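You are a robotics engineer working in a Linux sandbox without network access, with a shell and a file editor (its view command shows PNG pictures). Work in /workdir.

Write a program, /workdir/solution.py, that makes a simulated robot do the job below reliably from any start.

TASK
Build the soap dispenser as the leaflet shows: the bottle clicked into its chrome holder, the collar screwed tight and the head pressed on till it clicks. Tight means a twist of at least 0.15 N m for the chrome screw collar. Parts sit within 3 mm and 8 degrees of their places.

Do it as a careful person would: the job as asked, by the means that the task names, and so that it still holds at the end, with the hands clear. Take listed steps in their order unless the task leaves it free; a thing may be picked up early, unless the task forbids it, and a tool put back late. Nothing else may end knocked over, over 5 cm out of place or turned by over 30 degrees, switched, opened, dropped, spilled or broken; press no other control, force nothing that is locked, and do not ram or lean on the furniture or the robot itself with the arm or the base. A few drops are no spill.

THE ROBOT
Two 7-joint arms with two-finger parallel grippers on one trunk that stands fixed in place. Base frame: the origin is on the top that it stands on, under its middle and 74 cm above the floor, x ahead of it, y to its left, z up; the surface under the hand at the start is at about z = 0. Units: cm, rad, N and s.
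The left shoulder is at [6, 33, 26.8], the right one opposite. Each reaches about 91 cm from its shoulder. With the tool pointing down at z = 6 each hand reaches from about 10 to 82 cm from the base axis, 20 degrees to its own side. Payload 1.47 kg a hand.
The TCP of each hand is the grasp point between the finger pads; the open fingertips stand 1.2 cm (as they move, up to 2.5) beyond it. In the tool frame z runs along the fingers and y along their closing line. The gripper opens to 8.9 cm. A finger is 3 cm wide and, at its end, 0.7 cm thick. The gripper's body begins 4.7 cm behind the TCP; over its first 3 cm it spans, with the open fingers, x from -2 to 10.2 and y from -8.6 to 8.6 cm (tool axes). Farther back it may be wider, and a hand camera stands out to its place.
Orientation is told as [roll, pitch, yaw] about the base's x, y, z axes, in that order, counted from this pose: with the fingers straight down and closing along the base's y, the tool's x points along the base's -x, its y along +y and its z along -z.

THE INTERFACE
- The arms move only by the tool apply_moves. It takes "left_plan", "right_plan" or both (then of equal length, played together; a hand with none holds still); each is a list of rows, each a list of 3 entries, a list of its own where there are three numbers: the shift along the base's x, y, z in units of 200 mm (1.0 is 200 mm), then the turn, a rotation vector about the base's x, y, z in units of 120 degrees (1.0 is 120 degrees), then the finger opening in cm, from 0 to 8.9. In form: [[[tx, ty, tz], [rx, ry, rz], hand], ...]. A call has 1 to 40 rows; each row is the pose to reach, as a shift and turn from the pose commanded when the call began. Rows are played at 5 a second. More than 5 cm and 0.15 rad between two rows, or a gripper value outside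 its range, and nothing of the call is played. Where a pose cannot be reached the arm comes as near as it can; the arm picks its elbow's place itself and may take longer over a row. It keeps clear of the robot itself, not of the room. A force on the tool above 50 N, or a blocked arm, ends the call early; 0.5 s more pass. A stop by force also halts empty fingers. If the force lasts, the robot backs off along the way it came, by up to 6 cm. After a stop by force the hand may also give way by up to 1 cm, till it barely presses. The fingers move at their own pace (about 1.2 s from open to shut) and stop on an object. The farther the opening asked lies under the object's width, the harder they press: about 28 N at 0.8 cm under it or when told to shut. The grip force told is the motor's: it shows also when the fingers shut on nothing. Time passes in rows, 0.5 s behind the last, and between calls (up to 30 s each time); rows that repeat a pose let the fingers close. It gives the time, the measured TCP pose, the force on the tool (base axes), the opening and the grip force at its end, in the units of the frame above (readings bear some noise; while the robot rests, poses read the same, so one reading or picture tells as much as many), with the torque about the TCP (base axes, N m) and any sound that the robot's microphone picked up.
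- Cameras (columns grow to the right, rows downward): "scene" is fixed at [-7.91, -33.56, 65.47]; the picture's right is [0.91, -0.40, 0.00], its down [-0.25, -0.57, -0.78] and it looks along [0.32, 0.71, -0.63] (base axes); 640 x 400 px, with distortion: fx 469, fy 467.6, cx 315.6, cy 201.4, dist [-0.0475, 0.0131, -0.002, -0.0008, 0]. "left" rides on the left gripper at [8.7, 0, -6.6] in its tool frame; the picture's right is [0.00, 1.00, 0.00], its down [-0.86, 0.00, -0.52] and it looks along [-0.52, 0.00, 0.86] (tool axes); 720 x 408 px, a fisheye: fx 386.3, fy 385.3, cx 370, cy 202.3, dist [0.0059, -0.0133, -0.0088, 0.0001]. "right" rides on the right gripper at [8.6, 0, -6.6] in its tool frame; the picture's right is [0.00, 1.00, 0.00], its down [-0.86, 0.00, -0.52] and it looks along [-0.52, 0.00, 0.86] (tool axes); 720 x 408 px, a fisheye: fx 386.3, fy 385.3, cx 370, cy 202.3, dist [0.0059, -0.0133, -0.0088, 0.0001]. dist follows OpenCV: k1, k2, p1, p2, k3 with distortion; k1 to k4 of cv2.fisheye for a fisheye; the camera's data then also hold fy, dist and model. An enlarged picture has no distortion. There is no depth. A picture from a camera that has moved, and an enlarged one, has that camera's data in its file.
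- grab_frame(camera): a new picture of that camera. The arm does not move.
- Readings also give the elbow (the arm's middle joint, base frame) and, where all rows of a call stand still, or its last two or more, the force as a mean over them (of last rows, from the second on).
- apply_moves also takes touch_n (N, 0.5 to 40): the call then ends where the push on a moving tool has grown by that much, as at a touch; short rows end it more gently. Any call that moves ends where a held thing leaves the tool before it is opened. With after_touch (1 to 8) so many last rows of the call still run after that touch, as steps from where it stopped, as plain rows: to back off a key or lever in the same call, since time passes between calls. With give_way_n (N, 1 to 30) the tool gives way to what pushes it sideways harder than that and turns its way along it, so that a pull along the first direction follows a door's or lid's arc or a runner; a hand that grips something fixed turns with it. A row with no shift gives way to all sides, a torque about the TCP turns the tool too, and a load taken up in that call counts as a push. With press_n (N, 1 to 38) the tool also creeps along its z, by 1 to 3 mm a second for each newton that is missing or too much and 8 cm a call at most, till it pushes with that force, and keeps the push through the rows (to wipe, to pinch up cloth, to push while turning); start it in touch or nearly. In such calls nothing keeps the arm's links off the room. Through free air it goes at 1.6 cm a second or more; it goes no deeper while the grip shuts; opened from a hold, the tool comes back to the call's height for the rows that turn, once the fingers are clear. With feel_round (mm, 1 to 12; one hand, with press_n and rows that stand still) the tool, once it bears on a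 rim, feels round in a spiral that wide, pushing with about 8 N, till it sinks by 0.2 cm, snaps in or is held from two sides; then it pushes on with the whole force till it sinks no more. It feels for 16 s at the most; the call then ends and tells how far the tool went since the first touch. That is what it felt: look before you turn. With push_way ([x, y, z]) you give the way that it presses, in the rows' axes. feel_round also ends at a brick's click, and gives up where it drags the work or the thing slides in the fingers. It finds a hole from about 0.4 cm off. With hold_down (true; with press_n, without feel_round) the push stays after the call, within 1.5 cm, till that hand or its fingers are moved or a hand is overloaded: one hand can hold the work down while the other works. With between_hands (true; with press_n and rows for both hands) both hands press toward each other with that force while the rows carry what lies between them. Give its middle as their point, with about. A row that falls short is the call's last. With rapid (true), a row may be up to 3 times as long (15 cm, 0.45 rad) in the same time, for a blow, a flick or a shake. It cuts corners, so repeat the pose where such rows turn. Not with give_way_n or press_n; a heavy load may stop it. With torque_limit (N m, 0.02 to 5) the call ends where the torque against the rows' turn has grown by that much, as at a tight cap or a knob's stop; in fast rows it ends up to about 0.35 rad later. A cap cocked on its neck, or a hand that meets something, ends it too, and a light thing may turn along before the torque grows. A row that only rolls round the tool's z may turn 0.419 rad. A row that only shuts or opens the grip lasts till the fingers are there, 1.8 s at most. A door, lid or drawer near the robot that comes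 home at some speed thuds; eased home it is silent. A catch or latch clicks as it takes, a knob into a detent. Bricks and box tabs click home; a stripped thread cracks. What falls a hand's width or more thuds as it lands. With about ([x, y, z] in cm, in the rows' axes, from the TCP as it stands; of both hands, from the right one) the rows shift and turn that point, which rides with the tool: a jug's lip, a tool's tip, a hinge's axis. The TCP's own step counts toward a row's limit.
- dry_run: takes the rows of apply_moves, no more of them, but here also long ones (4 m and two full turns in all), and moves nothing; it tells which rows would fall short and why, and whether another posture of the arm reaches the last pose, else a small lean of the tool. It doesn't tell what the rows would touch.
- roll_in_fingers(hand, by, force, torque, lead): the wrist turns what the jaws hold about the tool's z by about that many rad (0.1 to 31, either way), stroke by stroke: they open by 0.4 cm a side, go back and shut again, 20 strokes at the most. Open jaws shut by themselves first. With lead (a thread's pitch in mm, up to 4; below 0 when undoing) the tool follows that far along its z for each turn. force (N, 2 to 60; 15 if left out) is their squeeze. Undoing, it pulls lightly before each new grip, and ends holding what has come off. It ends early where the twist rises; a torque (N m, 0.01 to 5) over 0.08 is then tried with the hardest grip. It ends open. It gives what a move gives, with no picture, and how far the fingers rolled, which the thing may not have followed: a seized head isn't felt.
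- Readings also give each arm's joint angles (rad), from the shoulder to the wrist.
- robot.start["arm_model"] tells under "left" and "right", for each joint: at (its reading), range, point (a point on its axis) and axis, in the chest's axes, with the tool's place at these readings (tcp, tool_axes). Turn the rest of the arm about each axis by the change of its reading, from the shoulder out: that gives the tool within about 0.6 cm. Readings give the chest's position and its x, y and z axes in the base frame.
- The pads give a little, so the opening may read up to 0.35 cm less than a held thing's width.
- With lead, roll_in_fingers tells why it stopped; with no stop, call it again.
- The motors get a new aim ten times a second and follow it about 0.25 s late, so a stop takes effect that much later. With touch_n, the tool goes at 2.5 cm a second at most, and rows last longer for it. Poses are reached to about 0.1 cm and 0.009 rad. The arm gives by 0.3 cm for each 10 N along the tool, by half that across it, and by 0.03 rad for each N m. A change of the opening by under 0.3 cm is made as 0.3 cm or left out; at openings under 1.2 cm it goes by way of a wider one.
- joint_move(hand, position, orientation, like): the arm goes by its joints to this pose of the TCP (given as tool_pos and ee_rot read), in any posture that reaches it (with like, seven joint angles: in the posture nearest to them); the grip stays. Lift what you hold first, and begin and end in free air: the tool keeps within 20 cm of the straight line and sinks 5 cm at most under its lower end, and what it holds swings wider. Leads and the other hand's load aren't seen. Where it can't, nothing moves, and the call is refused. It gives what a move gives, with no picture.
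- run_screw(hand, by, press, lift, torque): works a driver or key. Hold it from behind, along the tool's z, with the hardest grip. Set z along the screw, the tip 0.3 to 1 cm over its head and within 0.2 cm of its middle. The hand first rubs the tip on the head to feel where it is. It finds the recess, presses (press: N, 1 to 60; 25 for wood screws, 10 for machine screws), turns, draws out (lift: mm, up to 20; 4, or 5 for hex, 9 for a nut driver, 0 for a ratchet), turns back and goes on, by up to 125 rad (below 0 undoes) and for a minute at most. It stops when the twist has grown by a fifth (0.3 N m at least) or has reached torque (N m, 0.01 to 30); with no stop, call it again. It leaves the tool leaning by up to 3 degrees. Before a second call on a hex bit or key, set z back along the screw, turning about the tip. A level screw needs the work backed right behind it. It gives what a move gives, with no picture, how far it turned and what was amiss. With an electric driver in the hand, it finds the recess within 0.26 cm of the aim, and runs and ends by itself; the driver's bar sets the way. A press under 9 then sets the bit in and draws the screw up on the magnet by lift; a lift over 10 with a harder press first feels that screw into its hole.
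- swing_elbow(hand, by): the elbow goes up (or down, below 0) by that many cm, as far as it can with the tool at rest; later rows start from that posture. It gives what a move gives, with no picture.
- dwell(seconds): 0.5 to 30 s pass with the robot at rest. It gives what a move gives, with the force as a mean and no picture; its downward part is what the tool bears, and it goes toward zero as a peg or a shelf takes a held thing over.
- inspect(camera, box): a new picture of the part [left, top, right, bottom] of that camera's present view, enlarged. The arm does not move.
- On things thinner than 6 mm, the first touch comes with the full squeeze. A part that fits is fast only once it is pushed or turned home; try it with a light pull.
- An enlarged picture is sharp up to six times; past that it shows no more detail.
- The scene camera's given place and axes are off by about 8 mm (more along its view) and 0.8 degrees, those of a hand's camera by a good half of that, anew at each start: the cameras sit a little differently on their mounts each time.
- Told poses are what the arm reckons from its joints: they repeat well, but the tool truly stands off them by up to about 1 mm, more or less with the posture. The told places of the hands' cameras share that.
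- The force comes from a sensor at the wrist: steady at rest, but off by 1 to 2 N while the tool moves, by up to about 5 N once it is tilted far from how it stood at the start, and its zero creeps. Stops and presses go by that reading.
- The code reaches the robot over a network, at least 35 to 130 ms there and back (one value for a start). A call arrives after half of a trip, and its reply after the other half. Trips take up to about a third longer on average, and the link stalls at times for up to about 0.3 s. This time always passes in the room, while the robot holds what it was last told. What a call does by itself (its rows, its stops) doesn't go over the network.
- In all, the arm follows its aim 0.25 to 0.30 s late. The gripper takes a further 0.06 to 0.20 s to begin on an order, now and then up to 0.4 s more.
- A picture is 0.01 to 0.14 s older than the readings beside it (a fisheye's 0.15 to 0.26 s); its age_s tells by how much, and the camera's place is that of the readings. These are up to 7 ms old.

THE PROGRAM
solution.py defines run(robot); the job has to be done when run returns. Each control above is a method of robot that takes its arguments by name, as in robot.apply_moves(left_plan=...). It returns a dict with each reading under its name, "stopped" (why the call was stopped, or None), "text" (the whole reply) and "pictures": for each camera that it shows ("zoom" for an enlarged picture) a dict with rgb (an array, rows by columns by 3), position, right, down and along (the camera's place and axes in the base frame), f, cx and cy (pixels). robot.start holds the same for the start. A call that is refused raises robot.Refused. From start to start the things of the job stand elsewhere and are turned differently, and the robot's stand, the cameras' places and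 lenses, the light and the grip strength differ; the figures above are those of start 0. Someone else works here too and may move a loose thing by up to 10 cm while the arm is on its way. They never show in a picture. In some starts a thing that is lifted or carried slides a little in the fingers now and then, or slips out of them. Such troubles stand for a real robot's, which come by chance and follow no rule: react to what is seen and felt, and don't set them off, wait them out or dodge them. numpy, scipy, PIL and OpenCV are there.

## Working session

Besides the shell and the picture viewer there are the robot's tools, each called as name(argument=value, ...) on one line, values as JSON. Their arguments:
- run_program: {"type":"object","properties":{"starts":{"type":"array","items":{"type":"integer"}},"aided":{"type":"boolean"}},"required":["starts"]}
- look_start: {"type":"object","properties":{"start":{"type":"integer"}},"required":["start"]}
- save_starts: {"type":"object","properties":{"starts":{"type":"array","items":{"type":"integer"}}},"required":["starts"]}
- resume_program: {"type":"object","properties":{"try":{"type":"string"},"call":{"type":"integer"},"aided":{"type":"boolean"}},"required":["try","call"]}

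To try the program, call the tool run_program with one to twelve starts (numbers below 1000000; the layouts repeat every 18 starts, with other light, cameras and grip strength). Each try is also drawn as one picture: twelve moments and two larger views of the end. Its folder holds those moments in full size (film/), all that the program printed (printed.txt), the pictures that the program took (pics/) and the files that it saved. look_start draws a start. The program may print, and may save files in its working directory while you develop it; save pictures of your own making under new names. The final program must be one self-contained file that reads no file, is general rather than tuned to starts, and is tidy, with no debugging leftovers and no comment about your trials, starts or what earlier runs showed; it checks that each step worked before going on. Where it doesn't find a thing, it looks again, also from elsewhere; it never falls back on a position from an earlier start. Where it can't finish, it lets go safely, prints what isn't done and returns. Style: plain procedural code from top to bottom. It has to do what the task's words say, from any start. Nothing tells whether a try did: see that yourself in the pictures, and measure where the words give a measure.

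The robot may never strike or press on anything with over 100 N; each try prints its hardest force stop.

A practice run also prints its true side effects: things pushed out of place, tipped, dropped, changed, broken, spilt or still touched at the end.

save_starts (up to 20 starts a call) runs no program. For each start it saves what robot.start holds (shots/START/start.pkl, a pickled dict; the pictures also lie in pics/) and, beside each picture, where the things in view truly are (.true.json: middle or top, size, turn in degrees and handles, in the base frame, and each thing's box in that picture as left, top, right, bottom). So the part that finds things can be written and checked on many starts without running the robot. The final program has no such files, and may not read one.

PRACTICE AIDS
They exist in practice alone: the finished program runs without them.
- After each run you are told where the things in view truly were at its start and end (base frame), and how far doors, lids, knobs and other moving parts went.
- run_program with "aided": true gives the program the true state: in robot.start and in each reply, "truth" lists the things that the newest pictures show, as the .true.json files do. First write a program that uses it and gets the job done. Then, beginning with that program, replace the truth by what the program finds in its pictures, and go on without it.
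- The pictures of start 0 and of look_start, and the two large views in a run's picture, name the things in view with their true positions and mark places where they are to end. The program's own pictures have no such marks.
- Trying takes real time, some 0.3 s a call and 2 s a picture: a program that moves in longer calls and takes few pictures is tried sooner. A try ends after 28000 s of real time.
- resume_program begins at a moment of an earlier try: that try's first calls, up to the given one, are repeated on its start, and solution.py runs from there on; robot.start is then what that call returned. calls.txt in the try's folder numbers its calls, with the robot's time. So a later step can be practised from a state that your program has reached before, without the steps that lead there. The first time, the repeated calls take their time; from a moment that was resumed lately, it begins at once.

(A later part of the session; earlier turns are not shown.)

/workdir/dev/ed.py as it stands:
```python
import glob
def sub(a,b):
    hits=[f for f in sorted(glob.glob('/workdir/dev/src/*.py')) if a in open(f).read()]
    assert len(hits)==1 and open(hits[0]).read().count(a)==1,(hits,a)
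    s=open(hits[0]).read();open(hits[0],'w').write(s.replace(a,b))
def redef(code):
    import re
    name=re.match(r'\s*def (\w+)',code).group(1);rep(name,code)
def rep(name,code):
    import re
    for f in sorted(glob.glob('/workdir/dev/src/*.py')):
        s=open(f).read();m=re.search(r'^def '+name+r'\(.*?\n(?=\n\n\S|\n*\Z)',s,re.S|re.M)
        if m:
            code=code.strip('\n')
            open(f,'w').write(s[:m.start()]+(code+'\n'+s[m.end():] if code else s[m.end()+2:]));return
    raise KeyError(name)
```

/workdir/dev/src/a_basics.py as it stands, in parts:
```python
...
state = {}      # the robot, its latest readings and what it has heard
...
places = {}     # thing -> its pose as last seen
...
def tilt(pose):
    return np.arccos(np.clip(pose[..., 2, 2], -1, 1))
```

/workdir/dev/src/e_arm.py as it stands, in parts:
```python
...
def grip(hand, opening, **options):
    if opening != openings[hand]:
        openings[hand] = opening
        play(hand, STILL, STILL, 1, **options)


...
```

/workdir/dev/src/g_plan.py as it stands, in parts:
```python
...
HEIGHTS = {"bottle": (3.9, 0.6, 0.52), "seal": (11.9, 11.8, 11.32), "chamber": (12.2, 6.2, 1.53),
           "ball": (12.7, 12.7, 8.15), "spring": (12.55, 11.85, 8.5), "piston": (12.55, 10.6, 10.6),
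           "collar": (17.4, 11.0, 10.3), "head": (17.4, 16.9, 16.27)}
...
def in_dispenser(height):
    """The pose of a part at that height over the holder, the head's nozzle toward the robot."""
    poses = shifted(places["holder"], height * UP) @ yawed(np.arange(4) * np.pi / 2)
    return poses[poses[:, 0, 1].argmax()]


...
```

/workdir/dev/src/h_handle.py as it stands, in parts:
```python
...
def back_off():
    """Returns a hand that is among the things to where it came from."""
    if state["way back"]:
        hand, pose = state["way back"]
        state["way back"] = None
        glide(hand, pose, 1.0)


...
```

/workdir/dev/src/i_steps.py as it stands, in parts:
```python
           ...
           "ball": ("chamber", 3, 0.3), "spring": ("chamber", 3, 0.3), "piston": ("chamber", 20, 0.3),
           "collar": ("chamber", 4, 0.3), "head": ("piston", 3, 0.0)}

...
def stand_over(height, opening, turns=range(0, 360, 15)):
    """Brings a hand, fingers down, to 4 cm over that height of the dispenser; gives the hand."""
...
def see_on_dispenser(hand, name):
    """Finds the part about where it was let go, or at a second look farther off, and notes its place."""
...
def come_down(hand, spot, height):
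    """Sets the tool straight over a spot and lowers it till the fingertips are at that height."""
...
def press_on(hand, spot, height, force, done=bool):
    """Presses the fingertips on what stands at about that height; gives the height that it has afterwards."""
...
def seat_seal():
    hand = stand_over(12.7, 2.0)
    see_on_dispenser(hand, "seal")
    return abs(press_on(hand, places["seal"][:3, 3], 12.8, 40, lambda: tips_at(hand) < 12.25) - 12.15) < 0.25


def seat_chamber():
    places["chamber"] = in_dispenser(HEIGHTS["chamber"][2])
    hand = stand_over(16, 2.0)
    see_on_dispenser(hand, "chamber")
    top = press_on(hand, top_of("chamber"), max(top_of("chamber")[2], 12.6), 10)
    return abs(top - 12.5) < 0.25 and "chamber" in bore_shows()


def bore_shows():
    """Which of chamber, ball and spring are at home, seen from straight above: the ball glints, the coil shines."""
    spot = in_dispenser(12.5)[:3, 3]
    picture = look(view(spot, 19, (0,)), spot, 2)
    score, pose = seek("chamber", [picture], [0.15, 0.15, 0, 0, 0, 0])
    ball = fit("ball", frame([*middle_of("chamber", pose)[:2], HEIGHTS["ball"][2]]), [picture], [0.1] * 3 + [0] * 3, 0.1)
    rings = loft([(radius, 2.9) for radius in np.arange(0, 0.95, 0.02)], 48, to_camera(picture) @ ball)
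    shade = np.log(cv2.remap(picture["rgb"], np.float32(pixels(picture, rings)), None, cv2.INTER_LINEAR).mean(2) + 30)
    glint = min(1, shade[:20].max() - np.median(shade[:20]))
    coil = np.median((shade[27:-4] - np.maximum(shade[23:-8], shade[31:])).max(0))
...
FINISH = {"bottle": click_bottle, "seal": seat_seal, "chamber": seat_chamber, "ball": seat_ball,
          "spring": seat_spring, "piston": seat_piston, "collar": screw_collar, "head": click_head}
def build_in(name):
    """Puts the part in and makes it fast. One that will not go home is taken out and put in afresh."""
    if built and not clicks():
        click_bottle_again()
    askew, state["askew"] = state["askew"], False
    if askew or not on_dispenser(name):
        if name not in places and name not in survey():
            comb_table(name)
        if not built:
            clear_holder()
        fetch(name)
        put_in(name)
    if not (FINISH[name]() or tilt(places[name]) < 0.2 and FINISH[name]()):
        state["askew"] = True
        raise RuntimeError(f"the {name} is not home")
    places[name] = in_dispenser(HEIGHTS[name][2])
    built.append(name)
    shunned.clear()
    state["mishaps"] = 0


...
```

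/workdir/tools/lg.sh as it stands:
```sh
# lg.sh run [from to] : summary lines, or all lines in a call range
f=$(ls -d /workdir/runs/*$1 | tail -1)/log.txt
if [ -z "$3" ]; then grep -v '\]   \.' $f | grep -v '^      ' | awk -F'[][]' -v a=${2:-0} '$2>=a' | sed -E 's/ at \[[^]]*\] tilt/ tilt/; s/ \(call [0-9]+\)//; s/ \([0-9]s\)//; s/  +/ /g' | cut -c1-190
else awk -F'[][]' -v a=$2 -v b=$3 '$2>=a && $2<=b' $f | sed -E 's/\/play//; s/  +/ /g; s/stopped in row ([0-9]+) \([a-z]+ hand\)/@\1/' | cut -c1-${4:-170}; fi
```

```bash
cd /workdir; cat dev/src/e_arm.py dev/src/f_scene.py
```

```text
# ---------------------------------------------------------------- readings and plain moves

def call(control, **arguments):
    reply = getattr(state["robot"], control)(**arguments)
    state.update(reply)
    state["sounds"] += re.findall("snap|pop", str(reply.get("heard")))
    return reply


def tool(hand):
    return frame(state[hand + "_tool_pos"], Rotation.from_euler("xyz", state[hand + "_ee_rot"]).as_matrix() @ FINGERS_DOWN)


def joints(hand):
    return np.array(state[hand + "_joint angles"])


def other_than(hand):
    return "left" if hand == "right" else "right"


def play(hand, shift, turning, count, rest=0, **options):
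    """Plays even rows to a shift and turn, and more rows at rest; tells why they ended early, if they did."""
    rows = [[(share * shift / 20).tolist(), (share * turning / (120 * DEGREE)).tolist(), float(openings[hand])]
            for share in np.minimum(1, np.arange(1, count + rest + 1) / count)]
    return call("apply_moves", **{hand + "_plan": rows}, **options)["stopped"]


def move(hand, pose, step=2.0, **options):
    """Moves the tool along a straight line."""
    now = tool(hand)
    shift, turning = (pose - now)[:3, 3], turn_vector(pose[:3, :3] @ now[:3, :3].T)
    return play(hand, shift, turning, min(36, 1 + int(max(length(shift) / step, length(turning) / 0.1))), **options)


def grip(hand, opening, **options):
    if opening != openings[hand]:
        openings[hand] = opening
        play(hand, STILL, STILL, 1, **options)


def look(hand, point=None, half=0.0, box=(166, 0, 574, 408)):
    """An enlarged picture: of the box, or of what lies within 'half' of the point."""
    if point is not None:
        lens, ray = state["lenses"][hand], put(inverse(tool(hand) @ mounts[hand]), point[None])[0]
        spot = [lens["cx"], lens["cy"]] + unit(ray[:2]) * lens["f"] * np.arctan2(length(ray[:2]), ray[2])
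        side = int(np.clip(2 * lens["f"] * half / length(ray), 130, 408))
        left, top = np.clip(spot - side / 2, 0, [720 - side, 408 - side]).astype(int).tolist()
        box = left, top, left + side, top + side
    raw = call("inspect", camera=hand, box=list(box))["pictures"]["zoom"]
    return prepared(raw, hand, tool(hand), state[hand + "_opening"])


# ---------------------------------------------------------------- the arms among the things

def chain(hand, angles):
    """For rows of joint angles: the tool's poses, and a point and the axis of each joint."""
    model = state["arm_model"][hand]
    pose = frame(np.tile(state["chest position"], (len(angles), 1)), np.transpose(state["chest axes"]))
    points, axes = [], []
    for point, axis, angle in zip(np.array(model["point"]), unit(np.array(model["axis"])), (angles - model["at"]).T):
        points.append(put(pose, point[None])[:, 0])
        axes.append(pose[:, :3, :3] @ axis)
        turned = turn(np.outer(angle, axis))
        pose = pose @ frame(point - turned @ point, turned)
    return pose @ frame(model["tcp"], np.transpose(model["tool_axes"])), np.stack(points, 1), np.stack(axes, 1)


def solve(hand, poses, angles):
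    """Joint angles for the tool poses, from the given ones on, and whether they reach them."""
    low, high = np.transpose(state["arm_model"][hand]["range"])
    freedom = np.tile([1, 1, 0.4, 1, 1, 1, 1], (len(angles), 1))
    for _ in range(30):
        reached, points, axes = chain(hand, angles)
        miss = np.c_[(poses - reached)[:, :3, 3] / 25, turn_vector((poses @ inverse(reached))[:, :3, :3])]
        slope = np.concatenate([np.cross(axes, reached[:, None, :3, 3] - points) / 25, axes], 2) * freedom[..., None]
        step = freedom * (slope @ np.linalg.solve(slope.swapaxes(1, 2) @ slope + 0.002 * np.eye(6), miss[..., None]))[..., 0]
        angles = np.clip(angles + step / np.maximum(1, 2 * abs(step).max(1))[:, None], low + 0.04, high - 0.04)
    return angles, length(miss) < 0.004


def postures(hand, poses):
    """The easiest joint angles for each tool pose, and their strain: infinite where it is out of reach."""
    wrists = put(poses, -25 * UP[None])[:, 0] - [6, 33 * SIDE[hand], 0]
    seeds = np.array([[0, 0, 0, 1.8, twist, 1.3, roll] for twist in (-0.7, 0.7) for roll in (-2, 0, 2)])
    seeds = seeds[:, None] + np.outer(-SIDE[hand] * np.arctan2(wrists[:, 1], wrists[:, 0]), np.eye(7)[0])
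    angles, reached = solve(hand, np.tile(poses, (len(seeds), 1, 1)), seeds.reshape(-1, 7))
    spare = abs(angles[..., None] - state["arm_model"][hand]["range"]).min(2)
    strain = np.square(angles) @ [0.05, 0.1, 0.3, 0, 0.05, 0, 0.01] + (0.4 - spare).clip(0).sum(1)
    strain = np.where(reached, strain + (0.4 - abs(np.sin(angles[:, 5]))).clip(0), np.inf).reshape(len(seeds), -1)
    for posture in (posture for side, posture in shunned if side == hand):
        apart = (poses - chain(hand, posture[None])[0]) / [0.7, 0.7, 0.7, 14]
        strain += 3 * np.exp(-np.square(apart).sum((1, 2)))
    return angles.reshape(seeds.shape)[strain.argmin(0), np.arange(len(poses))], strain.min(0)


def with_radius(points, radius):
    return np.concatenate([points, np.full(points.shape[:-1] + (1,), radius)], -1)


def arm_balls(hand, angles):
    """For rows of joint angles: the tool's poses, and balls that enclose the arm from wrist to shoulder."""
    poses, points, axes = chain(hand, angles)
    shoulder, upper, elbow, wrist = points[:, 1:5].swapaxes(0, 1)
    lower = wrist + axes[:, 4] * ((elbow - wrist) * axes[:, 4]).sum(1)[:, None]
    links = ((wrist, lower, 9, 6), (elbow, elbow, 1, 9), (upper, shoulder, 6, 7.5))
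    return poses, np.concatenate([with_radius(np.linspace(a, b, n, axis=1), r) for a, b, n, r in links], 1)


def parking(hand):
    return frame([26, 45 * SIDE[hand], 45], turn((np.pi + 0.55 * SIDE[hand]) * UP) @ FINGERS_DOWN)


def obstacles(hand, without=None):
    """Balls (x, y, z, radius) on the things and, if a hand is given, on the other arm."""
    balls = [state["bags"]]
    if hand:
        pose, arm = arm_balls(other_than(hand), joints(other_than(hand))[None])
        balls += [arm[0], with_radius(put(pose[0], np.array([[0, 0, -1], [3, 0, -9], [0, 0, -21]])), 9)]
    for name, place in places.items():
        if name not in (without, held.get("name")):
            balls.append(with_radius(put(place, SHAPES[name]["skin"]), {"leaflet": 1.5, "stand": 0.3}.get(name, 0.03)))
    return np.vstack(balls)


def hand_gaps(poses, opening, balls, floor=0.0):
    """The room round the fingers at each tool pose; the hand's body needs three times as much."""
    low, high = np.float32(hand_boxes(opening).swapaxes(0, 1))
    middle, half = (high + low) / 2, (high - low) / 2
    heights = np.minimum(put(poses, middle), put(poses, middle * [1, -1, 1]))[..., 2]
    gaps = heights - abs(poses[:, 2, :3]) @ half.T - floor
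    centres, radii = np.float32(balls[:, :3].T), np.float32(balls[:, 3])
    for gap, back in zip(gaps, np.float32(inverse(poses))):
        if gap.min() > 0 and len(balls):
            points = back[:3, :3] @ centres + back[:3, 3:]
            points[1] = abs(points[1])
            near = (abs(points - np.float32([[2.7], [0], [-13]])) - radii < np.float32([[13], [11], [18]])).all(0)
            outside = (abs(points[:, near] - middle[..., None]) - half[..., None]).clip(0)
            gap[:] = np.minimum(gap, (np.sqrt(np.square(outside).sum(1)) - radii[near]).min(1, initial=9))
    return np.minimum(gaps[:, :3].min(1), gaps[:, 3:].min(1) / 3)


def load_points(hand):
    """Some points of what the hand holds, in the tool frame."""
    if held.get("hand") != hand:
        return np.zeros((0, 3))
    points = SHAPES[held["name"]]["skin"]
    return put(held["pose"], points[spaced(points, 1.2)])


def robot_gaps(hand, angles, opening, balls, load=()):
    """The room round the fingers, for rows of joint angles. The arm and the points of a load need more."""
    poses, arms = arm_balls(hand, angles)
    body = np.concatenate([arms[:, :13], with_radius(put(poses, np.array([[2, 0, -7], [0, 0, -22]])), 9)], 1)
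    walls = np.minimum(body[..., :2] - state["room"][0], state["room"][1] - body[..., :2]).min(2) - body[..., 3]
    gaps = np.minimum(hand_gaps(poses, opening, np.vstack([balls, [6, 33 * SIDE[hand], 27, 8.5]])), walls.min(1) / 3)
    tall = balls[(balls[:, 2] > 7) & (length(balls[:, :2] - [6, 33 * SIDE[hand]]) > 7)]
    for k, arm in enumerate(arms[:, :13]):
        gaps[k] = min(gaps[k], (cdist(arm[:, :3], tall[:, :3]) - arm[:, 3:] - tall[:, 3]).min() / 3,
                      (arm[:, 2] - arm[:, 3] - 7).min() / 3)
        if len(load):
            points, near = put(poses[k], load), balls[length(balls[:, :3] - poses[k, :3, 3]) - balls[:, 3] < 18]
            gaps[k] = min(gaps[k], (cdist(points, near[:, :3]) - near[:, 3]).min(initial=points[:, 2].min()) / 4)
    return gaps


def lifted(hand, angles):
    """Joint angles that hold the tool higher up and well in front of the shoulder."""
    pose, base = chain(hand, angles[None])[0][0], np.array([6, 33 * SIDE[hand], 0])
    out = (pose[:3, 3] - base) * LEVEL
    spots = [np.minimum(base + unit(out) * np.clip(length(out), 27, 84 - z) + z * UP, [far, 99, 99])
             for z, far in ((18, 99), (30, 40), (42, 32))]
    found, reached = solve(hand, frame(spots, pose[:3, :3]), np.tile(angles, (3, 1)))
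    return [angles - [0, 0.15, 0, 0.25, 0, 0, 0], *found[reached]]


def leg_cost(hand, start, end, ends, room):
    """The cost of a move by the joints: long and narrow ways cost more, blocked ones infinitely.

    Ends: the tool's place and its room at both ends of the journey. Only near these may a way be narrower.
    """
    spots = chain(hand, np.linspace(start, end, 15))[0][:, :3, 3]
    swerve, way = length(spots - np.linspace(spots[0], spots[-1], 15)).max(), length(np.diff(spots, axis=0)).sum()
    if swerve > 17 or spots[:, 2].min() < min(spots[0, 2], spots[-1, 2]) - 4:
        return np.inf
    for count in (6, 6 + int(way / 2 + 4 * abs(end - start).max())):
        path = np.linspace(start, end, count)[1:]
        gaps, away = room(path), cdist(chain(hand, path)[0][:, :3, 3], ends[:, :3])
        if (gaps < (ends[:, 3] - 0.2 * abs(ends[:, 3]) - 0.05 + 0.015 * away).min(1, initial=0.6)).any():
            return np.inf
    return 1 + length(end - start) + 0.5 * way * (2 - gaps).clip(0).mean()


def swing(hand, pose, posture):
    """A move by the joints; tells whether the robot took it on."""
    orientation = Rotation.from_matrix(pose[:3, :3] @ FINGERS_DOWN).as_euler("xyz")
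    try:
        call("joint_move", hand=hand, position=pose[:3, 3].tolist(), orientation=orientation.tolist(),
             like=posture.tolist())
    except state["robot"].Refused:
        return False
    feel_load()
    if state["stopped"]:
        raise RuntimeError(state["stopped"])
    return True


def travel(hand, pose, posture, rehearse=None):
    """Takes the tool to a pose in free air, by the cheapest clear way; tells whether there is one.

    Rehearse: an opening of the fingers for which the way is only sought.
    """
    balls, start, opening = obstacles(hand), joints(hand), rehearse or state[hand + "_opening"]
    load = np.vstack([load_points(hand), [0, opening / 2, 2], [0, -opening / 2, 2]])

    def room(path):
        return robot_gaps(hand, path, opening, balls, load)

    stops = np.array([start, posture, *lifted(hand, start), *lifted(hand, posture),
                      *lifted(hand, (start + posture) / 2)[1:], [0, -0.3, 0, 1.9, 0, 1.5, 0],
                      *[angles for side, angles in trail if side == hand][-4:]])
    ends = np.c_[chain(hand, stops[:2])[0][:, :3, 3], room(stops[:2])]
    costs = np.where(cdist(stops, stops) > 0.02, 1 + cdist(stops, stops), np.inf)
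    costs[0, 1] = 1
    known, refusals, here = np.isinf(costs), [], 0
    if not rehearse:
        trail.extend([(hand, start), (hand, posture)])
    while here != 1:
        total, onward = dijkstra(costs.T, indices=1, return_predecessors=True)
        if np.isinf(total[here]):
            shunned.append((hand, posture))
            return False
        route = [here]
        while route[-1] != 1:
            route.append(onward[route[-1]])
        unchecked, there = [leg for leg in zip(route, route[1:]) if not known[leg]], route[1]
        for a, b in unchecked:
            known[a, b], costs[a, b] = True, leg_cost(hand, stops[a], stops[b], ends, room)
        if unchecked:
            continue
        if rehearse:
            break
        if swing(hand, pose if there == 1 else chain(hand, stops[there][None])[0][0], stops[there]):
            trail.insert(-1, (hand, stops[there]))
            here = there
        else:
            costs[slice(None) if there in refusals else here, there] = np.inf
            refusals.append(there)
    return True


def in_reach(hand, pose, by_rows=False):
    """Whether the robot itself holds that the tool can get there."""
    now = tool(hand)
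    row = [((pose - now)[:3, 3] / 20).tolist(), (turn_vector(pose[:3, :3] @ now[:3, :3].T) / (120 * DEGREE)).tolist()]
    text = state["robot"].dry_run(**{hand + "_plan": [row + [float(openings[hand])]]})["text"]
    return "every row is in reach" in text or (not by_rows and "another posture of the arm reaches" in text)


def go_to_any(hand, poses, costs=0.0, descent=0.0):
    """Travels to the handiest of the tool poses from which the tool can go down that far."""
    angles, strain = postures(hand, poses)
    gaps = robot_gaps(hand, angles, state[hand + "_opening"], obstacles(hand))
    costs = np.where(gaps > 0.4, costs + strain + 0.04 * length(angles - joints(hand)) + (2.5 - gaps).clip(0), np.inf)
    for k in np.argsort(costs)[:np.isfinite(costs).sum()]:
        if in_reach(hand, shifted(poses[k], -descent * UP)) and travel(hand, poses[k], angles[k]):
            return
    raise RuntimeError(f"the {hand} arm cannot get there")


def park(hand):
    """Raises the hand out of the other one's way."""
    if length((parking(hand) - tool(hand))[:3, 3]) > 1 and not travel(hand, parking(hand), state["parked"][hand]):
        move(hand, shifted(tool(hand), 4 * UP), touch_n=8)
        raise RuntimeError(f"the {hand} arm has no clear way back")


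def view_from(hand, point, distance, leans=(0,)):
    """Brings the camera to where it looks at the point, leaning by one of these angles from straight down."""
    park(other_than(hand))
    leaning = frame(axes=turn(np.outer(np.pi + np.array(leans), X))) @ frame(-distance * UP)
    cameras = frame(point) @ yawed(np.arange(12) * np.pi / 6)[None] @ leaning[:, None]
    go_to_any(hand, cameras.reshape(-1, 4, 4) @ inverse(mounts[hand]), np.repeat(np.arange(len(leans)), 12))


def with_either_hand(spot, action):
    """Does the action with the hand that has the spot in easier reach, or else the other; gives the hand."""
    first, second = sorted(SIDE, key=lambda hand: abs(length(spot[:2] - [6, 33 * SIDE[hand]]) - 38))
    try:
        action(first)
        return first
    except RuntimeError:
        action(second)
        return second


def view(point, distance, leans=(0, 0.3, 0.6)):
    """Brings the camera of either hand to look at the point, the fingers wide open; gives the hand."""
    def go(hand):
        view_from(hand, point, distance, leans)
        grip(hand, 8.9)

    return with_either_hand(point, go)


# ---------------------------------------------------------------- the survey

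def calibrate(hand):
    """Finds the hand's camera mount, and gives the pictures of the fingers that it rests on."""
    pictures = []
    for opening, box in ((1.8, (250, 168, 490, 408)), (4.5, (250, 168, 490, 408)), (8.9, (166, 0, 574, 408))):
        grip(hand, opening)
        pictures.append(look(hand, box=box))
    if fit_mount(hand, pictures) < 0.2:
        mounts[hand] = CAMERA_MOUNT
        raise RuntimeError(f"the {hand} camera does not show the fingers")
    return pictures


def best_guess(name, pictures, low, high, enough=0.85):
    """The score and pose of the likeliest sighting in an area. One that is refuted, or in another part, counts less."""
    best = 0.0, None
    others = [put(places[other], SHAPES[other]["skin"]) for other in PARTS if other in places and other != name]
    for degrees in RESTS[name]:
        for score, pose in guesses(name, degrees, pictures, low, high):
            middle = middle_of(name, pose)
            doubts = sum(length(middle - spot) < 1.5 for other, spot in refuted if other == name)
            doubts += any(length(points - middle).min() < 0.8 for points in others)
            best = max(best, (score * 0.6 ** doubts, pose), key=lambda guess: guess[0])
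        if best[0] > enough * USUAL_SCORE[name]:
            break
    return best


def true_up(pictures, finger_pictures, things):
    """Corrects both camera mounts so that all pictures agree on the things."""
    fingers = [(picture, finger_shape(picture["opening"])) for picture in finger_pictures]

    def moved(change):
        return {name: nudged(pose, step) for (name, pose), step in zip({**mounts, **things}.items(), change.reshape(-1, 6))}

    def sightings(change):
        poses = moved(change)
        return ([(p, shape, inverse(poses[p["hand"]])) for p, shape in fingers]
                + [(p, SHAPES[name], inverse(p["tool"] @ poses[p["hand"]]) @ poses[name]) for p in pictures for name in things])

    spread = [0.1, 0.1, 0.1, 0.01, 0.01, 0.01] * 2 + [1, 1, 0, 0, 0, 0.03] * len(things)
    poses = moved(adjust(sightings, spread, np.geomspace(0.8, 0.02, 24)))
    mounts.update({hand: poses[hand] for hand in SIDE})


def work_area(ahead=27):
    """Opposite corners of the part of the table round the holder."""
    x, y = places["holder"][:2, 3]
    return (1, y - 46), (x + ahead, y + 46)


def read_survey(pictures, finger_pictures):
    """Enters into 'places' all that the pictures show of the things not yet built in; gives those plainly seen."""
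    plain = set()
    for name in set(places) - {"stand", "holder", "leaflet", *built}:
        del places[name]
    if finger_pictures:
        things = {name: best_guess(name, pictures, (8, -60), (55, 60)) for name in ("holder", "seal", "collar")}
        true_up(pictures, finger_pictures, {name: pose for name, (score, pose) in things.items() if score > 0.25})
    for name in places:
        cover_thing(pictures, name)
    for name in RESTS:
        if name in places:
            continue
        if name == "holder":
            score, pose = best_guess(name, pictures, (8, -45), (50, 45))
        elif name in ON_BOARD and name not in taken and "board" in places:
            score, pose = 1, places["board"] @ ON_BOARD[name]
        else:
            score, pose = best_guess(name, pictures, *work_area(45 if name == "leaflet" else 30))
        if score > 0.45 * USUAL_SCORE[name]:
            places[name] = pose
            cover_thing(pictures, name)
        elif name in ("holder", "leaflet"):
            raise RuntimeError(f"the {name} is not in sight")
        if score > 0.7 * USUAL_SCORE[name]:
            plain.add(name)
        if name == "board":
            state["bags"] = find_bags(pictures)
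            for picture in pictures:
                cover_balls(picture, state["bags"])
    x, y = places["holder"][:2, 3]
    state["room"] = np.array([[-50, y - 86], [x + 42, y + 95]])
    return plain


def survey():
    """Looks over the whole table with both hands, each time from somewhat other places."""
    pictures, finger_pictures = [], []
    first = "holder" not in places
    for hand, side in SIDE.items():
        for x, y in ((27, 46), (33, 26), (27, 7)):
            grip(hand, 8.9)
            view_from(hand, np.array([x, y * side, 0]) + (not first) * random.uniform(-4, 4, 3) * [1, 1, 0], 52, (0, 0.2))
            pictures.append(look(hand))
        if first:
            finger_pictures += calibrate(hand)
    for picture in pictures:
        cover_hand(picture)
    return read_survey(pictures, finger_pictures)


def comb_table(name):
    """Seeks a part from nearer by, stretch by stretch, from the holder outward."""
    holder = places["holder"][:3, 3]
    spots = np.array([[x, holder[1] + y, 0] for y in (0, 22, -22, 44, -44) for x in (holder[0] + 12, holder[0] / 2)])
    best = 0.5 * USUAL_SCORE[name], places.pop(name, None)
    for spot in spots + random.uniform(-3, 3, spots.shape) * LEVEL:
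        try:
            pictures = [look_past_hand(view(spot, 29))]
        except RuntimeError:
            continue
        for other in places:
            cover_thing(pictures, other)
        best = max(best, best_guess(name, pictures, spot[:2] - 18, spot[:2] + 18), key=lambda guess: guess[0])
        if best[0] > 0.75 * max(USUAL_SCORE[name], 0.4):
            break
    if best[1] is None:
        raise RuntimeError(f"the {name} is not in sight")
    places[name] = best[1]
```

```bash
cd /workdir; bash tools/lg.sh 039_start15 | grep -n -i "chamber\|PRINT" | cut -c1-220 | head -40; cat dev/src/b_shapes.py | sed -n 55,144p
```

```text
10:[76] PRINT Mishap: the bottle does not go in as it is held
43:[240] plan_grasp chamber goalz 6.2 right pitch 70 width 2.22 merit 1.38 at [ 47.63 -45.21 3.2 ] way [0. 0. 8.]
44:[246] find_near score 0.49 chamber tilt 83.0 | TRUE [49.7, -42.4, 1.0] tilt 83 yaw -34.0 err [0.06 0.07 0.05]
45:[251] close_in chamber True last score [0.36]
46:[253] note_load in tool [-2.43 -0. 2.77] chamber tilt 83.0 | TRUE [49.7, -42.4, 1.0] tilt 83 yaw -34.0 err [-0.03 -0.05 0.03]
47:[256] measure_load scores [0.44] in tool [-2.43 -0. 2.77] chamber tilt 83.0 | TRUE [49.7, -42.4, 9.0] tilt 83 yaw -34.0 err [-0.05 -0.06 0.01]
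49:[265] measure_load scores [0.55] in tool [-2.43 -0.01 2.77] chamber tilt 0.2 | TRUE [29.9, -19.0, 21.6] tilt 0 yaw -135.0 err [ 0.05 -0.05 0.09]
50:[268] lower chamber True bottom [ 29.95 -18.91 6.23]
51:[285] see_on_dispenser score [0.38] chamber tilt 14.8 | TRUE [30.4, -19.0, 10.9] tilt 19 yaw -130.0 err [-0.43 0.06 -0.14]
53:[300] PRINT Mishap: the chamber is not home
54:[301] plan_grasp chamber goalz 6.2 NONE (339s)
55:[308] PRINT Mishap: the chamber is not where it was seen
57:[370] PRINT Mishap: the chamber is not in sight
59:[431] PRINT Mishap: the chamber is not in sight
61:[492] PRINT Mishap: the chamber is not in sight
63:[553] comb_table chamber tilt 72.6 | TRUE [30.1, -19.0, 7.0] tilt 0 yaw -140.0 err [ 1.7 -5.51 -4.84] (16s)
64:[554] plan_grasp chamber goalz 6.2 NONE (396s)
65:[560] PRINT Mishap: the chamber is not where it was seen
67:[621] PRINT Mishap: the chamber is not in sight
69:[681] PRINT Mishap: the chamber is not in sight
71:[741] PRINT Mishap: the chamber is not in sight
73:[802] PRINT Mishap: the chamber is not in sight
74:[803] PRINT Not done: chamber, ball, spring, piston, collar, head


def solid(grids, spacing=0.15):
    """The faces of the grids, points on them, and points along their edges with the normals on either side."""
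    faces, edges = [], []
    for grid in grids:
        beside = np.roll(grid, -1, 1)
        corners = [grid[:-1], beside[:-1], beside[1:], grid[1:]]
        normal = unit(np.cross(corners[2] - corners[0], corners[3] - corners[1]))
        faces.append(np.stack(corners + [normal], 2).reshape(-1, 5, 3))
        for end, axis in ((corners[1], 0), (corners[3], 1)):
            edges.append(np.stack([corners[0], end, normal, np.roll(normal, 1, axis)], 2).reshape(-1, 4, 3))
    faces, edges = np.vstack(faces), np.vstack(edges)
    count = np.ceil(length(edges[:, 1] - edges[:, 0]) / spacing - 0.02).astype(int)
    share = np.concatenate([(np.arange(n) + 0.5) / n for n in count[count > 0]])
    start, end, one, other = np.repeat(edges, count, 0).swapaxes(0, 1)
    points = start + share[:, None] * (end - start)
    return dict(faces=faces[:, :4], normals=faces[:, 4], points=points, tangents=unit(end - start),
                one=one, other=other, flatness=(one * other).sum(1),
                height=points[:, 2].max(), skin=skin(faces, 2 * spacing), sketches={})


CAMERA_MOUNT = frame([8.65, 0, -6.62], turn([-0.4252, -0.4252, 1.5277]))
SHAPES = {
    "holder": solid([
        loft([(0, 0), square(3.79, 1.83, 0), square(3.79, 1.83, 0.4), square(3.64, 1.68, 0.55), (0, 0.55)]),
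        loft([square(2.94, 1.34, 2.91), square(3.39, 1.64, 2.91), square(3.39, 1.64, 3.76),
              square(3.29, 1.54, 3.88), square(3.14, 1.54, 3.88), square(2.94, 1.34, 3.68),
              square(2.94, 1.34, 2.91)]),
        block([-5.8, -1.19, 0], [5.8, 1.19, 0.33]),
        post(4.89, 0, 0.48, 0, 0.62), post(-4.89, 0, 0.48, 0, 0.62),
        post(3.19, 0, 0.19, 0.2, 3.6), post(-3.19, 0, 0.19, 0.2, 3.6),
        post(0, 3.19, 0.19, 0.2, 3.6), post(0, -3.19, 0.19, 0.2, 3.6)], 0.25),
    "bottle": solid([loft([(0, 0), square(2.59, 1.05, 0), square(2.9, 1.35, 0.23), square(2.9, 1.35, 8.3),
                           (1.85, 9.65), (1.85, 11.4), (1.55, 11.4), (0, 7)])], 0.2),
    "seal": solid([loft([(1.155, 0), (1.39, 0), (1.48, 0.1), (1.48, 0.6), (1.9, 0.6), (1.9, 0.9),
                         (1.275, 0.9), (1.155, 0.77), (1.155, 0)])]),
    "chamber": solid([loft([(0, 0), (0.264, 0), (0.264, 5.69), (1.107, 6.33), (1.107, 10.69), (1.7, 10.69),
                            (1.7, 11), (1.0, 11), (0.848, 10.87), (0.848, 7), (0, 6.3)])]),
    "ball": solid([loft([(0.55 * np.sin(a), 0.55 - 0.55 * np.cos(a)) for a in np.linspace(0, np.pi, 17)])]),
    "spring": solid([loft([(0.78 - 0.09 * (k % 2), 0.05 + k / 3.2) for k in range(9)]
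                          + [(0.62, 2.55), (0.62, 0.05), (0.78, 0.05)])]),
    "piston": solid([loft([(0, 0), (0.38, 0), (0.5, 0.12), (0.5, 0.5), (0.8, 0.5), (0.8, 1.6), (0.72, 1.7),
                           (0.49, 1.7), (0.49, 5.78), (0.4, 5.78), (0.4, 6.67), (0.28, 6.8), (0, 6.8)])]),
    "collar": solid([loft([(2.0, 0), (2.275, 0), (2.275, 2.37), (2.125, 2.53), (0.86, 2.53), (0.86, 3.32),
                           (0.8, 3.4), (0.545, 3.4), (0.545, 2.25), (2.0, 2.25), (2.0, 0)])]),
    "head": solid([loft([(0, 0), (0.845, 0), (0.845, 2.52), (1.563, 2.52), (1.563, 2.65), (1.42, 2.8), (0, 2.8)]),
                   wire([(0, -0.5, 2.0), (0, -2.49, 1.83), (0, -3.77, 1.61), (0, -4.71, 1.07)], 0.25, X)]),
    "board": solid([block([-9.5, -4.5, 0], [9.5, 4.5, 0.78]),
                    loft([(1.5, 0.8), (1.5, 8.8), (1.2, 8.8), (1.2, 0.8), (1.5, 0.8)], 16, frame([6.4, 1.8, 0])),
                    post(-7.0, -2.4, 0.6, 0.7, 1.95), post(-4.2, 2.2, 1.1, 0.7, 2.0),
                    post(-1.0, -2.4, 0.55, 0.7, 1.4), post(1.2, 2.6, 0.4, 0.7, 1.3)], 0.25),
    "leaflet": solid([wedge(21.1, 19.3, 26.5)], 0.8),
    "stand": solid([post(0, 0, 5.2, 0, 9.5), block([-8, -2.7, 9.5], [8, 2.7, 12]), post(0, 0, 1.8, 12, 75),
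                    post(6, 33, 6.7, 0, 1.3), post(6, 33, 5, 1, 22),
                    post(6, -33, 6.7, 0, 1.3), post(6, -33, 5, 1, 22)], 0.5),
}
SHAPES["nozzle"] = dict(SHAPES["head"], sketches={}, **{
    key: SHAPES["head"][key][SHAPES["head"]["points"][:, 1] < -2]
    for key in ("points", "tangents", "one", "other", "flatness")})


def fingertip(opening):
    """How far the fingertips stand beyond the TCP: the fingers swing on links 5.5 cm long."""
    return np.sqrt(5.5 ** 2 - (opening / 2 - 0.9) ** 2) - 2.96


def finger_shape(opening):
    grids = []
    for side in (-1, 1):
        at = frame([0, side * opening / 2, fingertip(opening) - 2], turn(-side * np.pi / 2 * X))
        grids.append(loft([(0, 0), (1.46, 1.87, 0.29, 0), (1.46, 1.87, 0.29, 0.205), (1.5, 2, 0.25, 0.205),
                           (1.5, 2, 0.25, 0.73), (0, 0.73)], 16, at))
    return solid(grids)


def hand_boxes(opening):
    """Low and high corners of boxes round the half of a hand with y > 0: three for the finger, then the body."""
    half, tip = opening / 2, fingertip(opening)
    return np.array([
        [[-1.5, half, tip - 4], [1.5, half + 0.73, tip]],
        [[-1.0, half, tip - 4], [1.0, half + 1.25, tip - 0.9]],
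        [[-1.6, half, tip - 5.5], [1.6, half + 2.8, tip - 4]],
        [[-1.6, min(half, 1.5), -9], [1.6, 5.4 + 0.36 * opening, min(tip - 5.5, -3.9)]],
        [[-2.7, 0, -9], [2.7, 5.1, -4.7]],
        [[-3.8, 0, -28.5], [3.8, 5.1, -9]],
        [[-5.6, 0, -12.8], [8, 1.7, -8]],
        [[7.3, 0, -10], [11, 2.1, -6.4]]])
```

```bash
cd /workdir; cp -r dev/src dev/src_bak3; cat > /tmp/e1.py <<'EOF'
exec(open('/workdir/dev/ed.py').read())
redef('''
def seat_chamber():
    """A chamber that hangs aslant in the seal is set upright between the fingers, so that it drops."""
    spot = places["holder"][:3, 3]
    for turns in ((0, 180), (90, 270), ()):
        if "chamber" in bore_shows():
            places["chamber"] = in_dispenser(HEIGHTS["chamber"][2])
            return abs(press_on(stand_over(12.7, 2.0), spot, 12.6, 10) - 12.5) < 0.25
        if turns:
            hand = stand_over(17, 8.9, np.add.outer(turns, (-15, 0, 15)).ravel())
            come_down(hand, spot, 14.2)
            grip(hand, 3.8)
            grip(hand, 8.9)
            back_off()
    see_on_dispenser(hand, "chamber")
    return False
''')
sub('''    if not (FINISH[name]() or tilt(places[name]) < 0.2 and FINISH[name]()):''','''    if not (FINISH[name]() or FINISH[name]()):''')
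sub('''    askew, state["askew"] = state["askew"], False
''','''    askew, state["askew"] = state["askew"], False
    if name in taken and name not in places and state["mishaps"] % 3 == 2:
        places[name] = in_dispenser(HEIGHTS[name][2])
''')
sub('''    """Puts the part in and makes it fast. One that will not go home is taken out and put in afresh."""
''','''    """Puts the part in and makes it fast.

    One that will not go home is taken out and put in afresh. One that is lost is also sought in its own place.
    """
''')
sub('''12.25) - 12.15) < 0.25''','''12.25) - 12.22) < 0.17''')
sub('''"head": ("piston", 3, 0.0)}''','''"head": ("collar", 3, 0.0)}''')
EOF
python /tmp/e1.py; bash tools/lg.sh 039_start10 | tail -22 | cut -c1-200; cat tools/lg.sh
```

```text
[623] find_near score 0.63 head tilt 0.0 | TRUE [42.1, -49.2, 1.4] tilt 0 yaw 94.0 err [ 0.01 0.02 -0. ]
[628] close_in head True last score [0.56]
[630] note_load in tool [ 0.07 -0.01 2.51] head tilt 0.0 | TRUE [42.1, -49.2, 1.4] tilt 1 yaw 94.0 err [ 0.01 0.01 -0.02]
[633] nozzle_turn 0.0 yaw 94.2
[633] measure_load scores [0. 0.] in tool [ 0.07 -0.01 2.51] head tilt 0.0 | TRUE [42.2, -49.2, 9.4] tilt 1 yaw 94.0 err [-0.06 -0.02 -0.03]
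[641] aim score [0.17] spot [ 30.05 -18.9 0. ] piston tilt 1.3 | TRUE [29.9, -19.0, 14.0] tilt 0 yaw -68.0 err [ 0.22 0.09 -0. ]
[642] nozzle_turn 0.6 yaw -77.5
[642] measure_load scores [0. 0.] in tool [ 0.07 -0.01 2.51] head tilt 0.2 | TRUE [28.3, -19.4, 22.8] tilt 0 yaw -78.0 err [ 0.05 0.06 -0.01]
[652] lower head True bottom [ 30.1 -18.93 17.25]
[678] nozzle_turn 0.0 yaw -75.1
[678] see_on_dispenser score [-0.02 -0.01] head tilt 5.2 | TRUE [28.4, -19.3, 18.5] tilt 12 yaw -77.0 err [ 0.38 -0.12 -0.62]
[699] press_on top 19.43 clicks 2 pops 1
[705] nozzle_turn 0.6 yaw -77.4
[705] see_on_dispenser score [0.02 0.01] head tilt 2.8 | TRUE [28.4, -19.3, 17.8] tilt 2 yaw -77.0 err [ 0.03 -0.05 0.02]
[712] press_on top 19.13 clicks 2 pops 1
[719] nozzle_turn 0.0 yaw -76.6
[719] see_on_dispenser score [-0. -0.] head tilt 1.2 | TRUE [28.4, -19.3, 17.8] tilt 1 yaw -77.0 err [-0.03 -0.07 -0.12]
[733] nozzle_turn -5.2 yaw -89.6
[733] see_on_dispenser score [-0. -0.] head tilt 1.5 | TRUE [28.3, -19.0, 17.7] tilt 1 yaw -91.0 err [ 0.08 -0.01 0.05]
[733] build_in ===== head DONE t=886.0 real=1335 clicks 2 pops 1 (16s)
[735] PRINT The dispenser is built.
[735] END cpu 131 real 1338
# lg.sh run [from to] : summary lines, or all lines in a call range
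f=$(ls -d /workdir/runs/*$1 | tail -1)/log.txt
if [ -z "$3" ]; then grep -v '\]   \.' $f | grep -v '^      ' | awk -F'[][]' -v a=${2:-0} '$2>=a' | sed -E 's/ at \[[^]]*\] tilt/ tilt/; s/ \(call [0-9]+\)//; s/ \([0-9]s\)//; s/  +/ /g' | cut -c1-190
else awk -F'[][]' -v a=$2 -v b=$3 '$2>=a && $2<=b' $f | sed -E 's/\/play//; s/  +/ /g; s/stopped in row ([0-9]+) \([a-z]+ hand\)/@\1/' | cut -c1-${4:-170}; fi
```

```bash
cd /workdir; for s in 3 4 5 10 13 14 16; do echo "== $s"; awk '/lower head/{f=1} f&&/leave_in/{print} /see_on_dispenser/&&f{print; f=0}' runs/039_start$s/log.txt | cut -c1-170 | head -16; done
```

```text
== 3
[673]   . leave_in/press/play l [20.07, -19.37, 21.27] F [0.1, 1.0, 3.5] Mz 0.01 o 3.07 27.5   
[674]   . leave_in/press/play l [20.06, -19.39, 21.25] F [0.6, 0.8, 5.5] Mz 0.0 o 3.07 27.4   
[675]   . leave_in/press/play l [20.07, -19.4, 21.25] F [0.3, 2.1, 8.8] Mz 0.01 o 3.07 27.0   
[676]   . leave_in/press/play l [20.06, -19.38, 21.24] F [-0.2, 1.4, 11.4] Mz 0.0 o 3.07 27.7   
[677]   . leave_in/press/play l [20.05, -19.32, 21.19] F [-0.2, 0.3, 11.0] Mz 0.0 o 3.07 27.5   
[678]   . leave_in/press/play l [20.05, -19.36, 21.19] F [-0.5, 2.2, 15.5] Mz 0.01 o 3.07 27.2   
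[679]   . leave_in/press/play l [20.06, -19.37, 21.17] F [-0.7, 1.8, 17.9] Mz 0.01 o 3.07 27.6   
[680]   . leave_in/press/play l [20.09, -19.34, 20.99] F [-0.3, -0.1, 16.9] Mz 0.01 o 3.07 26.2   
[681]   . leave_in/press/play l [20.09, -19.33, 20.61] F [0.4, -1.1, 14.9] Mz 0.01 o 3.07 25.8   
[682]   . leave_in/press/play l [20.09, -19.32, 20.61] F [0.5, -0.2, 17.3] Mz 0.01 o 3.07 26.1   
[683]   . leave_in/press/play l [20.05, -19.34, 20.44] F [1.0, -1.9, 15.9] Mz 0.0 o 3.04 25.7   
[684]   . leave_in/press/play l [20.07, -19.44, 20.32] F [0.7, -2.0, 16.9] Mz 0.0 o 3.0 24.2   
[685]   . leave_in/press/play l [20.07, -19.47, 20.3] F [0.9, -3.1, 19.0] Mz 0.02 o 3.0 23.7   
[686]   . leave_in/press/play l [20.09, -19.48, 20.28] F [0.9, -4.5, 21.1] Mz 0.01 o 3.0 24.1   
[687]   . leave_in/press/play l [20.11, -19.5, 20.26] F [0.8, -4.2, 22.4] Mz 0.01 o 3.0 23.5   
[688]   . leave_in/press/play l [20.04, -19.4, 19.6] F [1.0, -4.0, 18.5] Mz -0.01 o 3.0 17.3   
== 4
[650]   . leave_in/press/play r [25.0, -24.0, 21.2] F [-0.4, 0.0, 3.4] Mz 0.0 o 3.08 27.4   
[651]   . leave_in/press/play r [24.98, -23.99, 21.13] F [-0.2, 0.5, 5.2] Mz 0.01 o 3.08 27.3   
[652]   . leave_in/press/play r [24.99, -23.99, 20.98] F [-0.5, 1.1, 6.5] Mz 0.02 o 3.08 27.1   
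[653]   . leave_in/press/play r [24.98, -24.03, 20.95] F [0.1, 1.1, 8.1] Mz 0.01 o 3.08 27.0   
[654]   . leave_in/press/play r [24.94, -24.0, 20.89] F [0.5, -0.4, 11.4] Mz 0.01 o 3.08 27.0   
[655]   . leave_in/press/play r [25.07, -23.99, 20.84] F [0.6, 0.5, 12.9] Mz 0.01 o 3.08 27.7   
[656]   . leave_in/press/play r [25.05, -24.02, 20.71] F [0.3, 0.0, 15.6] Mz 0.01 o 3.08 27.3   
[657]   . leave_in/press/play r [24.97, -23.99, 20.67] F [0.9, -0.5, 18.1] Mz 0.01 o 3.08 27.1   
[658]   . leave_in/press/play r [24.97, -24.0, 20.63] F [0.2, 0.6, 20.4] Mz 0.01 o 3.08 27.4   
[659]   . leave_in/press/play r [24.96, -24.07, 20.22] F [-0.4, 0.7, 17.3] Mz 0.02 o 3.08 27.6   HEARD snap
[660]   . leave_in/press/play r [24.94, -24.05, 20.25] F [0.3, 0.4, 0.8] Mz 0.01 o 3.08 27.1   
[670] see_on_dispenser score [-0. -0.] head at [ 23.29 -24.43  17.68] tilt 1.1 | TRUE [23.3, -24.3, 17.8] tilt 0 yaw -79.0 (call 670) err [-0.01 -0.13 -0.12] (0s)
== 5
[640]   . leave_in/press/play r [20.25, 11.03, 21.4] F [-1.2, -1.3, 4.1] Mz -0.05 o 3.04 24.0   
[641]   . leave_in/press/play r [20.25, 11.03, 21.39] F [-0.3, -1.1, 7.2] Mz -0.06 o 3.04 24.7   
[642]   . leave_in/press/play r [20.3, 11.04, 21.37] F [-0.5, -0.6, 10.2] Mz -0.06 o 3.04 23.6   
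[643]   . leave_in/press/play r [20.31, 11.01, 21.34] F [-0.7, -1.1, 12.5] Mz -0.05 o 3.04 24.2   
[644]   . leave_in/press/play r [20.29, 11.0, 21.31] F [-0.4, -1.0, 15.8] Mz -0.06 o 3.04 24.1   
[645]   . leave_in/press/play r [20.26, 10.98, 21.16] F [-0.3, -0.8, 16.3] Mz -0.03 o 3.04 24.2   
[646]   . leave_in/press/play r [20.26, 11.0, 21.14] F [-0.9, -1.6, 19.7] Mz -0.05 o 3.04 24.1   
[647]   . leave_in/press/play r [20.23, 10.96, 20.82] F [-0.5, -1.4, 17.6] Mz -0.03 o 3.04 24.5   
[648]   . leave_in/press/play r [20.24, 11.0, 20.77] F [-1.0, -1.9, 20.6] Mz -0.05 o 3.04 24.5   
[649]   . leave_in/press/play r [20.2, 11.02, 20.75] F [-1.5, -1.3, 22.2] Mz -0.06 o 3.04 24.3   
[650]   . leave_in/press/play r [20.18, 10.97, 20.32] F [-1.3, 1.0, 18.5] Mz -0.04 o 3.04 23.6   HEARD snap
[651]   . leave_in/press/play r [20.19, 11.01, 20.35] F [-0.6, -0.3, 1.4] Mz -0.05 o 3.04 24.3   
[661] see_on_dispenser score [-0.03 -0.02] head at [18.46 10.59 17.73] tilt 5.9 | TRUE [18.3, 10.6, 17.6] tilt 6 yaw -75.0 (call 661) err [ 0.16 -0.01  0.13] (1s)
== 10
[653]   . leave_in/press/play r [30.19, -18.88, 21.14] F [-0.7, 0.2, 4.2] Mz 0.01 o 3.08 27.6   
[654]   . leave_in/press/play r [30.19, -18.86, 21.12] F [-0.3, -0.5, 7.8] Mz 0.0 o 3.08 27.5   
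[655]   . leave_in/press/play r [30.2, -18.92, 21.1] F [-0.9, 0.7, 8.9] Mz 0.01 o 3.08 27.4   
[656]   . leave_in/press/play r [30.22, -18.89, 21.06] F [-1.3, -0.3, 13.1] Mz 0.02 o 3.08 27.6   
[657]   . leave_in/press/play r [30.21, -18.83, 20.97] F [0.1, 0.3, 14.5] Mz 0.02 o 3.08 27.0   
[658]   . leave_in/press/play r [30.17, -18.86, 20.97] F [0.2, 0.3, 17.2] Mz 0.01 o 3.08 26.9   
[659]   . leave_in/press/play r [30.19, -18.96, 20.72] F [-0.9, 1.1, 16.5] Mz 0.01 o 3.08 27.5   
[660]   . leave_in/press/play r [30.23, -18.88, 20.7] F [-0.8, -0.9, 19.3] Mz 0.01 o 3.08 27.6   
[661]   . leave_in/press/play r [30.2, -18.85, 20.67] F [0.9, 0.1, 22.2] Mz 0.0 o 3.08 27.7   
[662]   . leave_in/press/play r [30.19, -18.83, 20.58] F [1.6, 1.0, 23.2] Mz 0.01 o 3.08 27.7   
[663]   . leave_in/press/play r [30.26, -18.82, 20.42] F [1.8, 2.1, 23.3] Mz 0.01 o 3.08 26.8   
[664]   . leave_in/press/play r [30.24, -18.84, 20.38] F [2.4, 3.1, 24.8] Mz -0.01 o 3.08 26.9   
[665]   . leave_in/press/play r [30.22, -18.87, 20.12] F [1.9, 2.6, 25.2] Mz -0.02 o 3.08 26.3   
[666]   . leave_in/press/play r [30.18, -18.86, 19.97] F [2.2, 2.6, 25.1] Mz -0.02 o 3.08 26.3   
[667]   . leave_in/press/play r [30.21, -18.81, 19.69] F [1.6, 2.1, 25.3] Mz -0.01 o 3.08 26.4   
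[668]   . leave_in/press/play r [30.23, -18.76, 19.67] F [1.1, 0.8, 1.1] Mz 0.0 o 3.08 26.2   
== 13
[546]   . leave_in/press/play l [30.38, -19.24, 21.18] F [-0.5, 1.2, 3.4] Mz -0.01 o 3.1 17.3   
[547]   . leave_in/press/play l [30.35, -19.26, 21.15] F [-0.2, 1.1, 5.8] Mz 0.0 o 3.1 18.2   
[548]   . leave_in/press/play l [30.35, -19.25, 21.15] F [-0.4, 0.9, 7.6] Mz 0.0 o 3.1 17.8   
[549]   . leave_in/press/play l [30.36, -19.22, 21.09] F [-0.8, 1.1, 9.6] Mz -0.02 o 3.1 17.6   
[550]   . leave_in/press/play l [30.46, -19.28, 21.07] F [-0.6, 1.5, 12.3] Mz -0.02 o 3.02 17.4   
[551]   . leave_in/press/play l [30.4, -19.15, 20.71] F [0.8, -0.1, 9.9] Mz 0.01 o 3.02 17.1   
[552]   . leave_in/press/play l [30.38, -19.23, 20.69] F [0.5, 1.6, 12.4] Mz 0.02 o 3.02 17.9   
[553]   . leave_in/press/play l [30.42, -19.31, 20.67] F [0.0, 1.5, 14.9] Mz -0.02 o 3.02 17.9   
[554]   . leave_in/press/play l [30.41, -19.26, 20.64] F [0.6, 0.2, 16.0] Mz -0.01 o 3.02 17.4   
[555]   . leave_in/press/play l [30.33, -19.18, 20.26] F [0.8, 0.3, 13.7] Mz 0.0 o 3.02 17.9   HEARD snap
[556]   . leave_in/press/play l [30.28, -19.2, 20.29] F [0.6, -0.6, 0.7] Mz 0.0 o 3.02 17.0   
[568] see_on_dispenser score [-0. -0.] head at [ 28.48 -19.54  17.8 ] tilt 4.4 | TRUE [28.5, -19.4, 17.9] tilt 6 yaw -77.0 (call 568) err [-0.02 -0.14 -0.1 ] (1s)
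== 14
[673]   . leave_in/press/play l [24.92, 6.1, 21.03] F [0.5, 0.6, 3.4] Mz 0.03 o 3.07 17.6   
[674]   . leave_in/press/play l [24.95, 6.08, 21.03] F [0.0, 1.0, 5.4] Mz 0.03 o 3.07 17.1   
[675]   . leave_in/press/play l [24.91, 6.08, 20.89] F [1.9, -0.3, 5.6] Mz 0.03 o 3.07 17.3   
[676]   . leave_in/press/play l [24.92, 6.07, 20.85] F [0.1, 0.7, 8.1] Mz 0.02 o 3.07 17.2   
[677]   . leave_in/press/play l [24.92, 6.03, 20.77] F [1.1, 1.1, 11.1] Mz 0.04 o 3.07 17.2   
[678]   . leave_in/press/play l [24.93, 6.01, 20.72] F [0.0, 1.1, 13.2] Mz 0.03 o 3.07 17.3   
[679]   . leave_in/press/play l [24.91, 6.04, 20.67] F [1.0, -0.3, 15.3] Mz 0.03 o 3.07 17.6   
[680]   . leave_in/press/play l [24.88, 6.08, 20.37] F [1.8, -1.0, 12.3] Mz 0.03 o 3.07 17.6   HEARD snap
[681]   . leave_in/press/play l [24.91, 6.16, 20.43] F [1.0, -0.6, -0.7] Mz 0.03 o 3.07 17.0   
[691] see_on_dispenser score [-0.01 -0.01] head at [23.39  5.69 17.83] tilt 1.6 | TRUE [23.4, 5.7, 17.9] tilt 2 yaw -79.0 (call 691) err [-0.01 -0.01 -0.07] (1s)
== 16
[962]   . leave_in/press/play l [24.73, 5.95, 21.17] F [0.8, -0.1, 3.7] Mz 0.01 o 3.08 27.3   
[963]   . leave_in/press/play l [24.77, 5.9, 21.11] F [-0.4, 1.1, 5.9] Mz 0.01 o 3.08 26.6   
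[964]   . leave_in/press/play l [24.79, 5.87, 21.1] F [0.0, 1.5, 9.5] Mz 0.01 o 3.08 26.9   
[965]   . leave_in/press/play l [24.79, 5.91, 21.08] F [0.4, -0.3, 12.0] Mz 0.0 o 3.08 27.5   
[966]   . leave_in/press/play l [24.8, 5.97, 20.84] F [0.8, 0.2, 11.3] Mz -0.01 o 3.08 27.4   
[967]   . leave_in/press/play l [24.79, 5.95, 20.84] F [1.3, 1.1, 13.6] Mz 0.0 o 3.08 27.3   
[968]   . leave_in/press/play l [24.79, 5.96, 20.81] F [0.9, 0.0, 16.3] Mz -0.01 o 3.08 26.7   
[969]   . leave_in/press/play l [24.76, 5.9, 20.74] F [1.2, 1.8, 19.8] Mz 0.0 o 3.08 26.9   
[970]   . leave_in/press/play l [24.78, 5.94, 20.71] F [-0.3, -0.4, 21.2] Mz -0.02 o 3.08 27.4   
[971]   . leave_in/press/play l [24.73, 6.0, 20.28] F [0.3, 0.8, 18.4] Mz -0.01 o 3.08 27.2   HEARD snap
[972]   . leave_in/press/play l [24.7, 6.0, 20.31] F [0.5, 0.2, 1.2] Mz 0.0 o 3.08 27.4   
[982] see_on_dispenser score [-0. -0.] head at [23.21  5.64 17.73] tilt 1.3 | TRUE [23.3, 5.7, 17.8] tilt 0 yaw -78.0 (call 982) err [-0.09 -0.06 -0.07] (0s)
```

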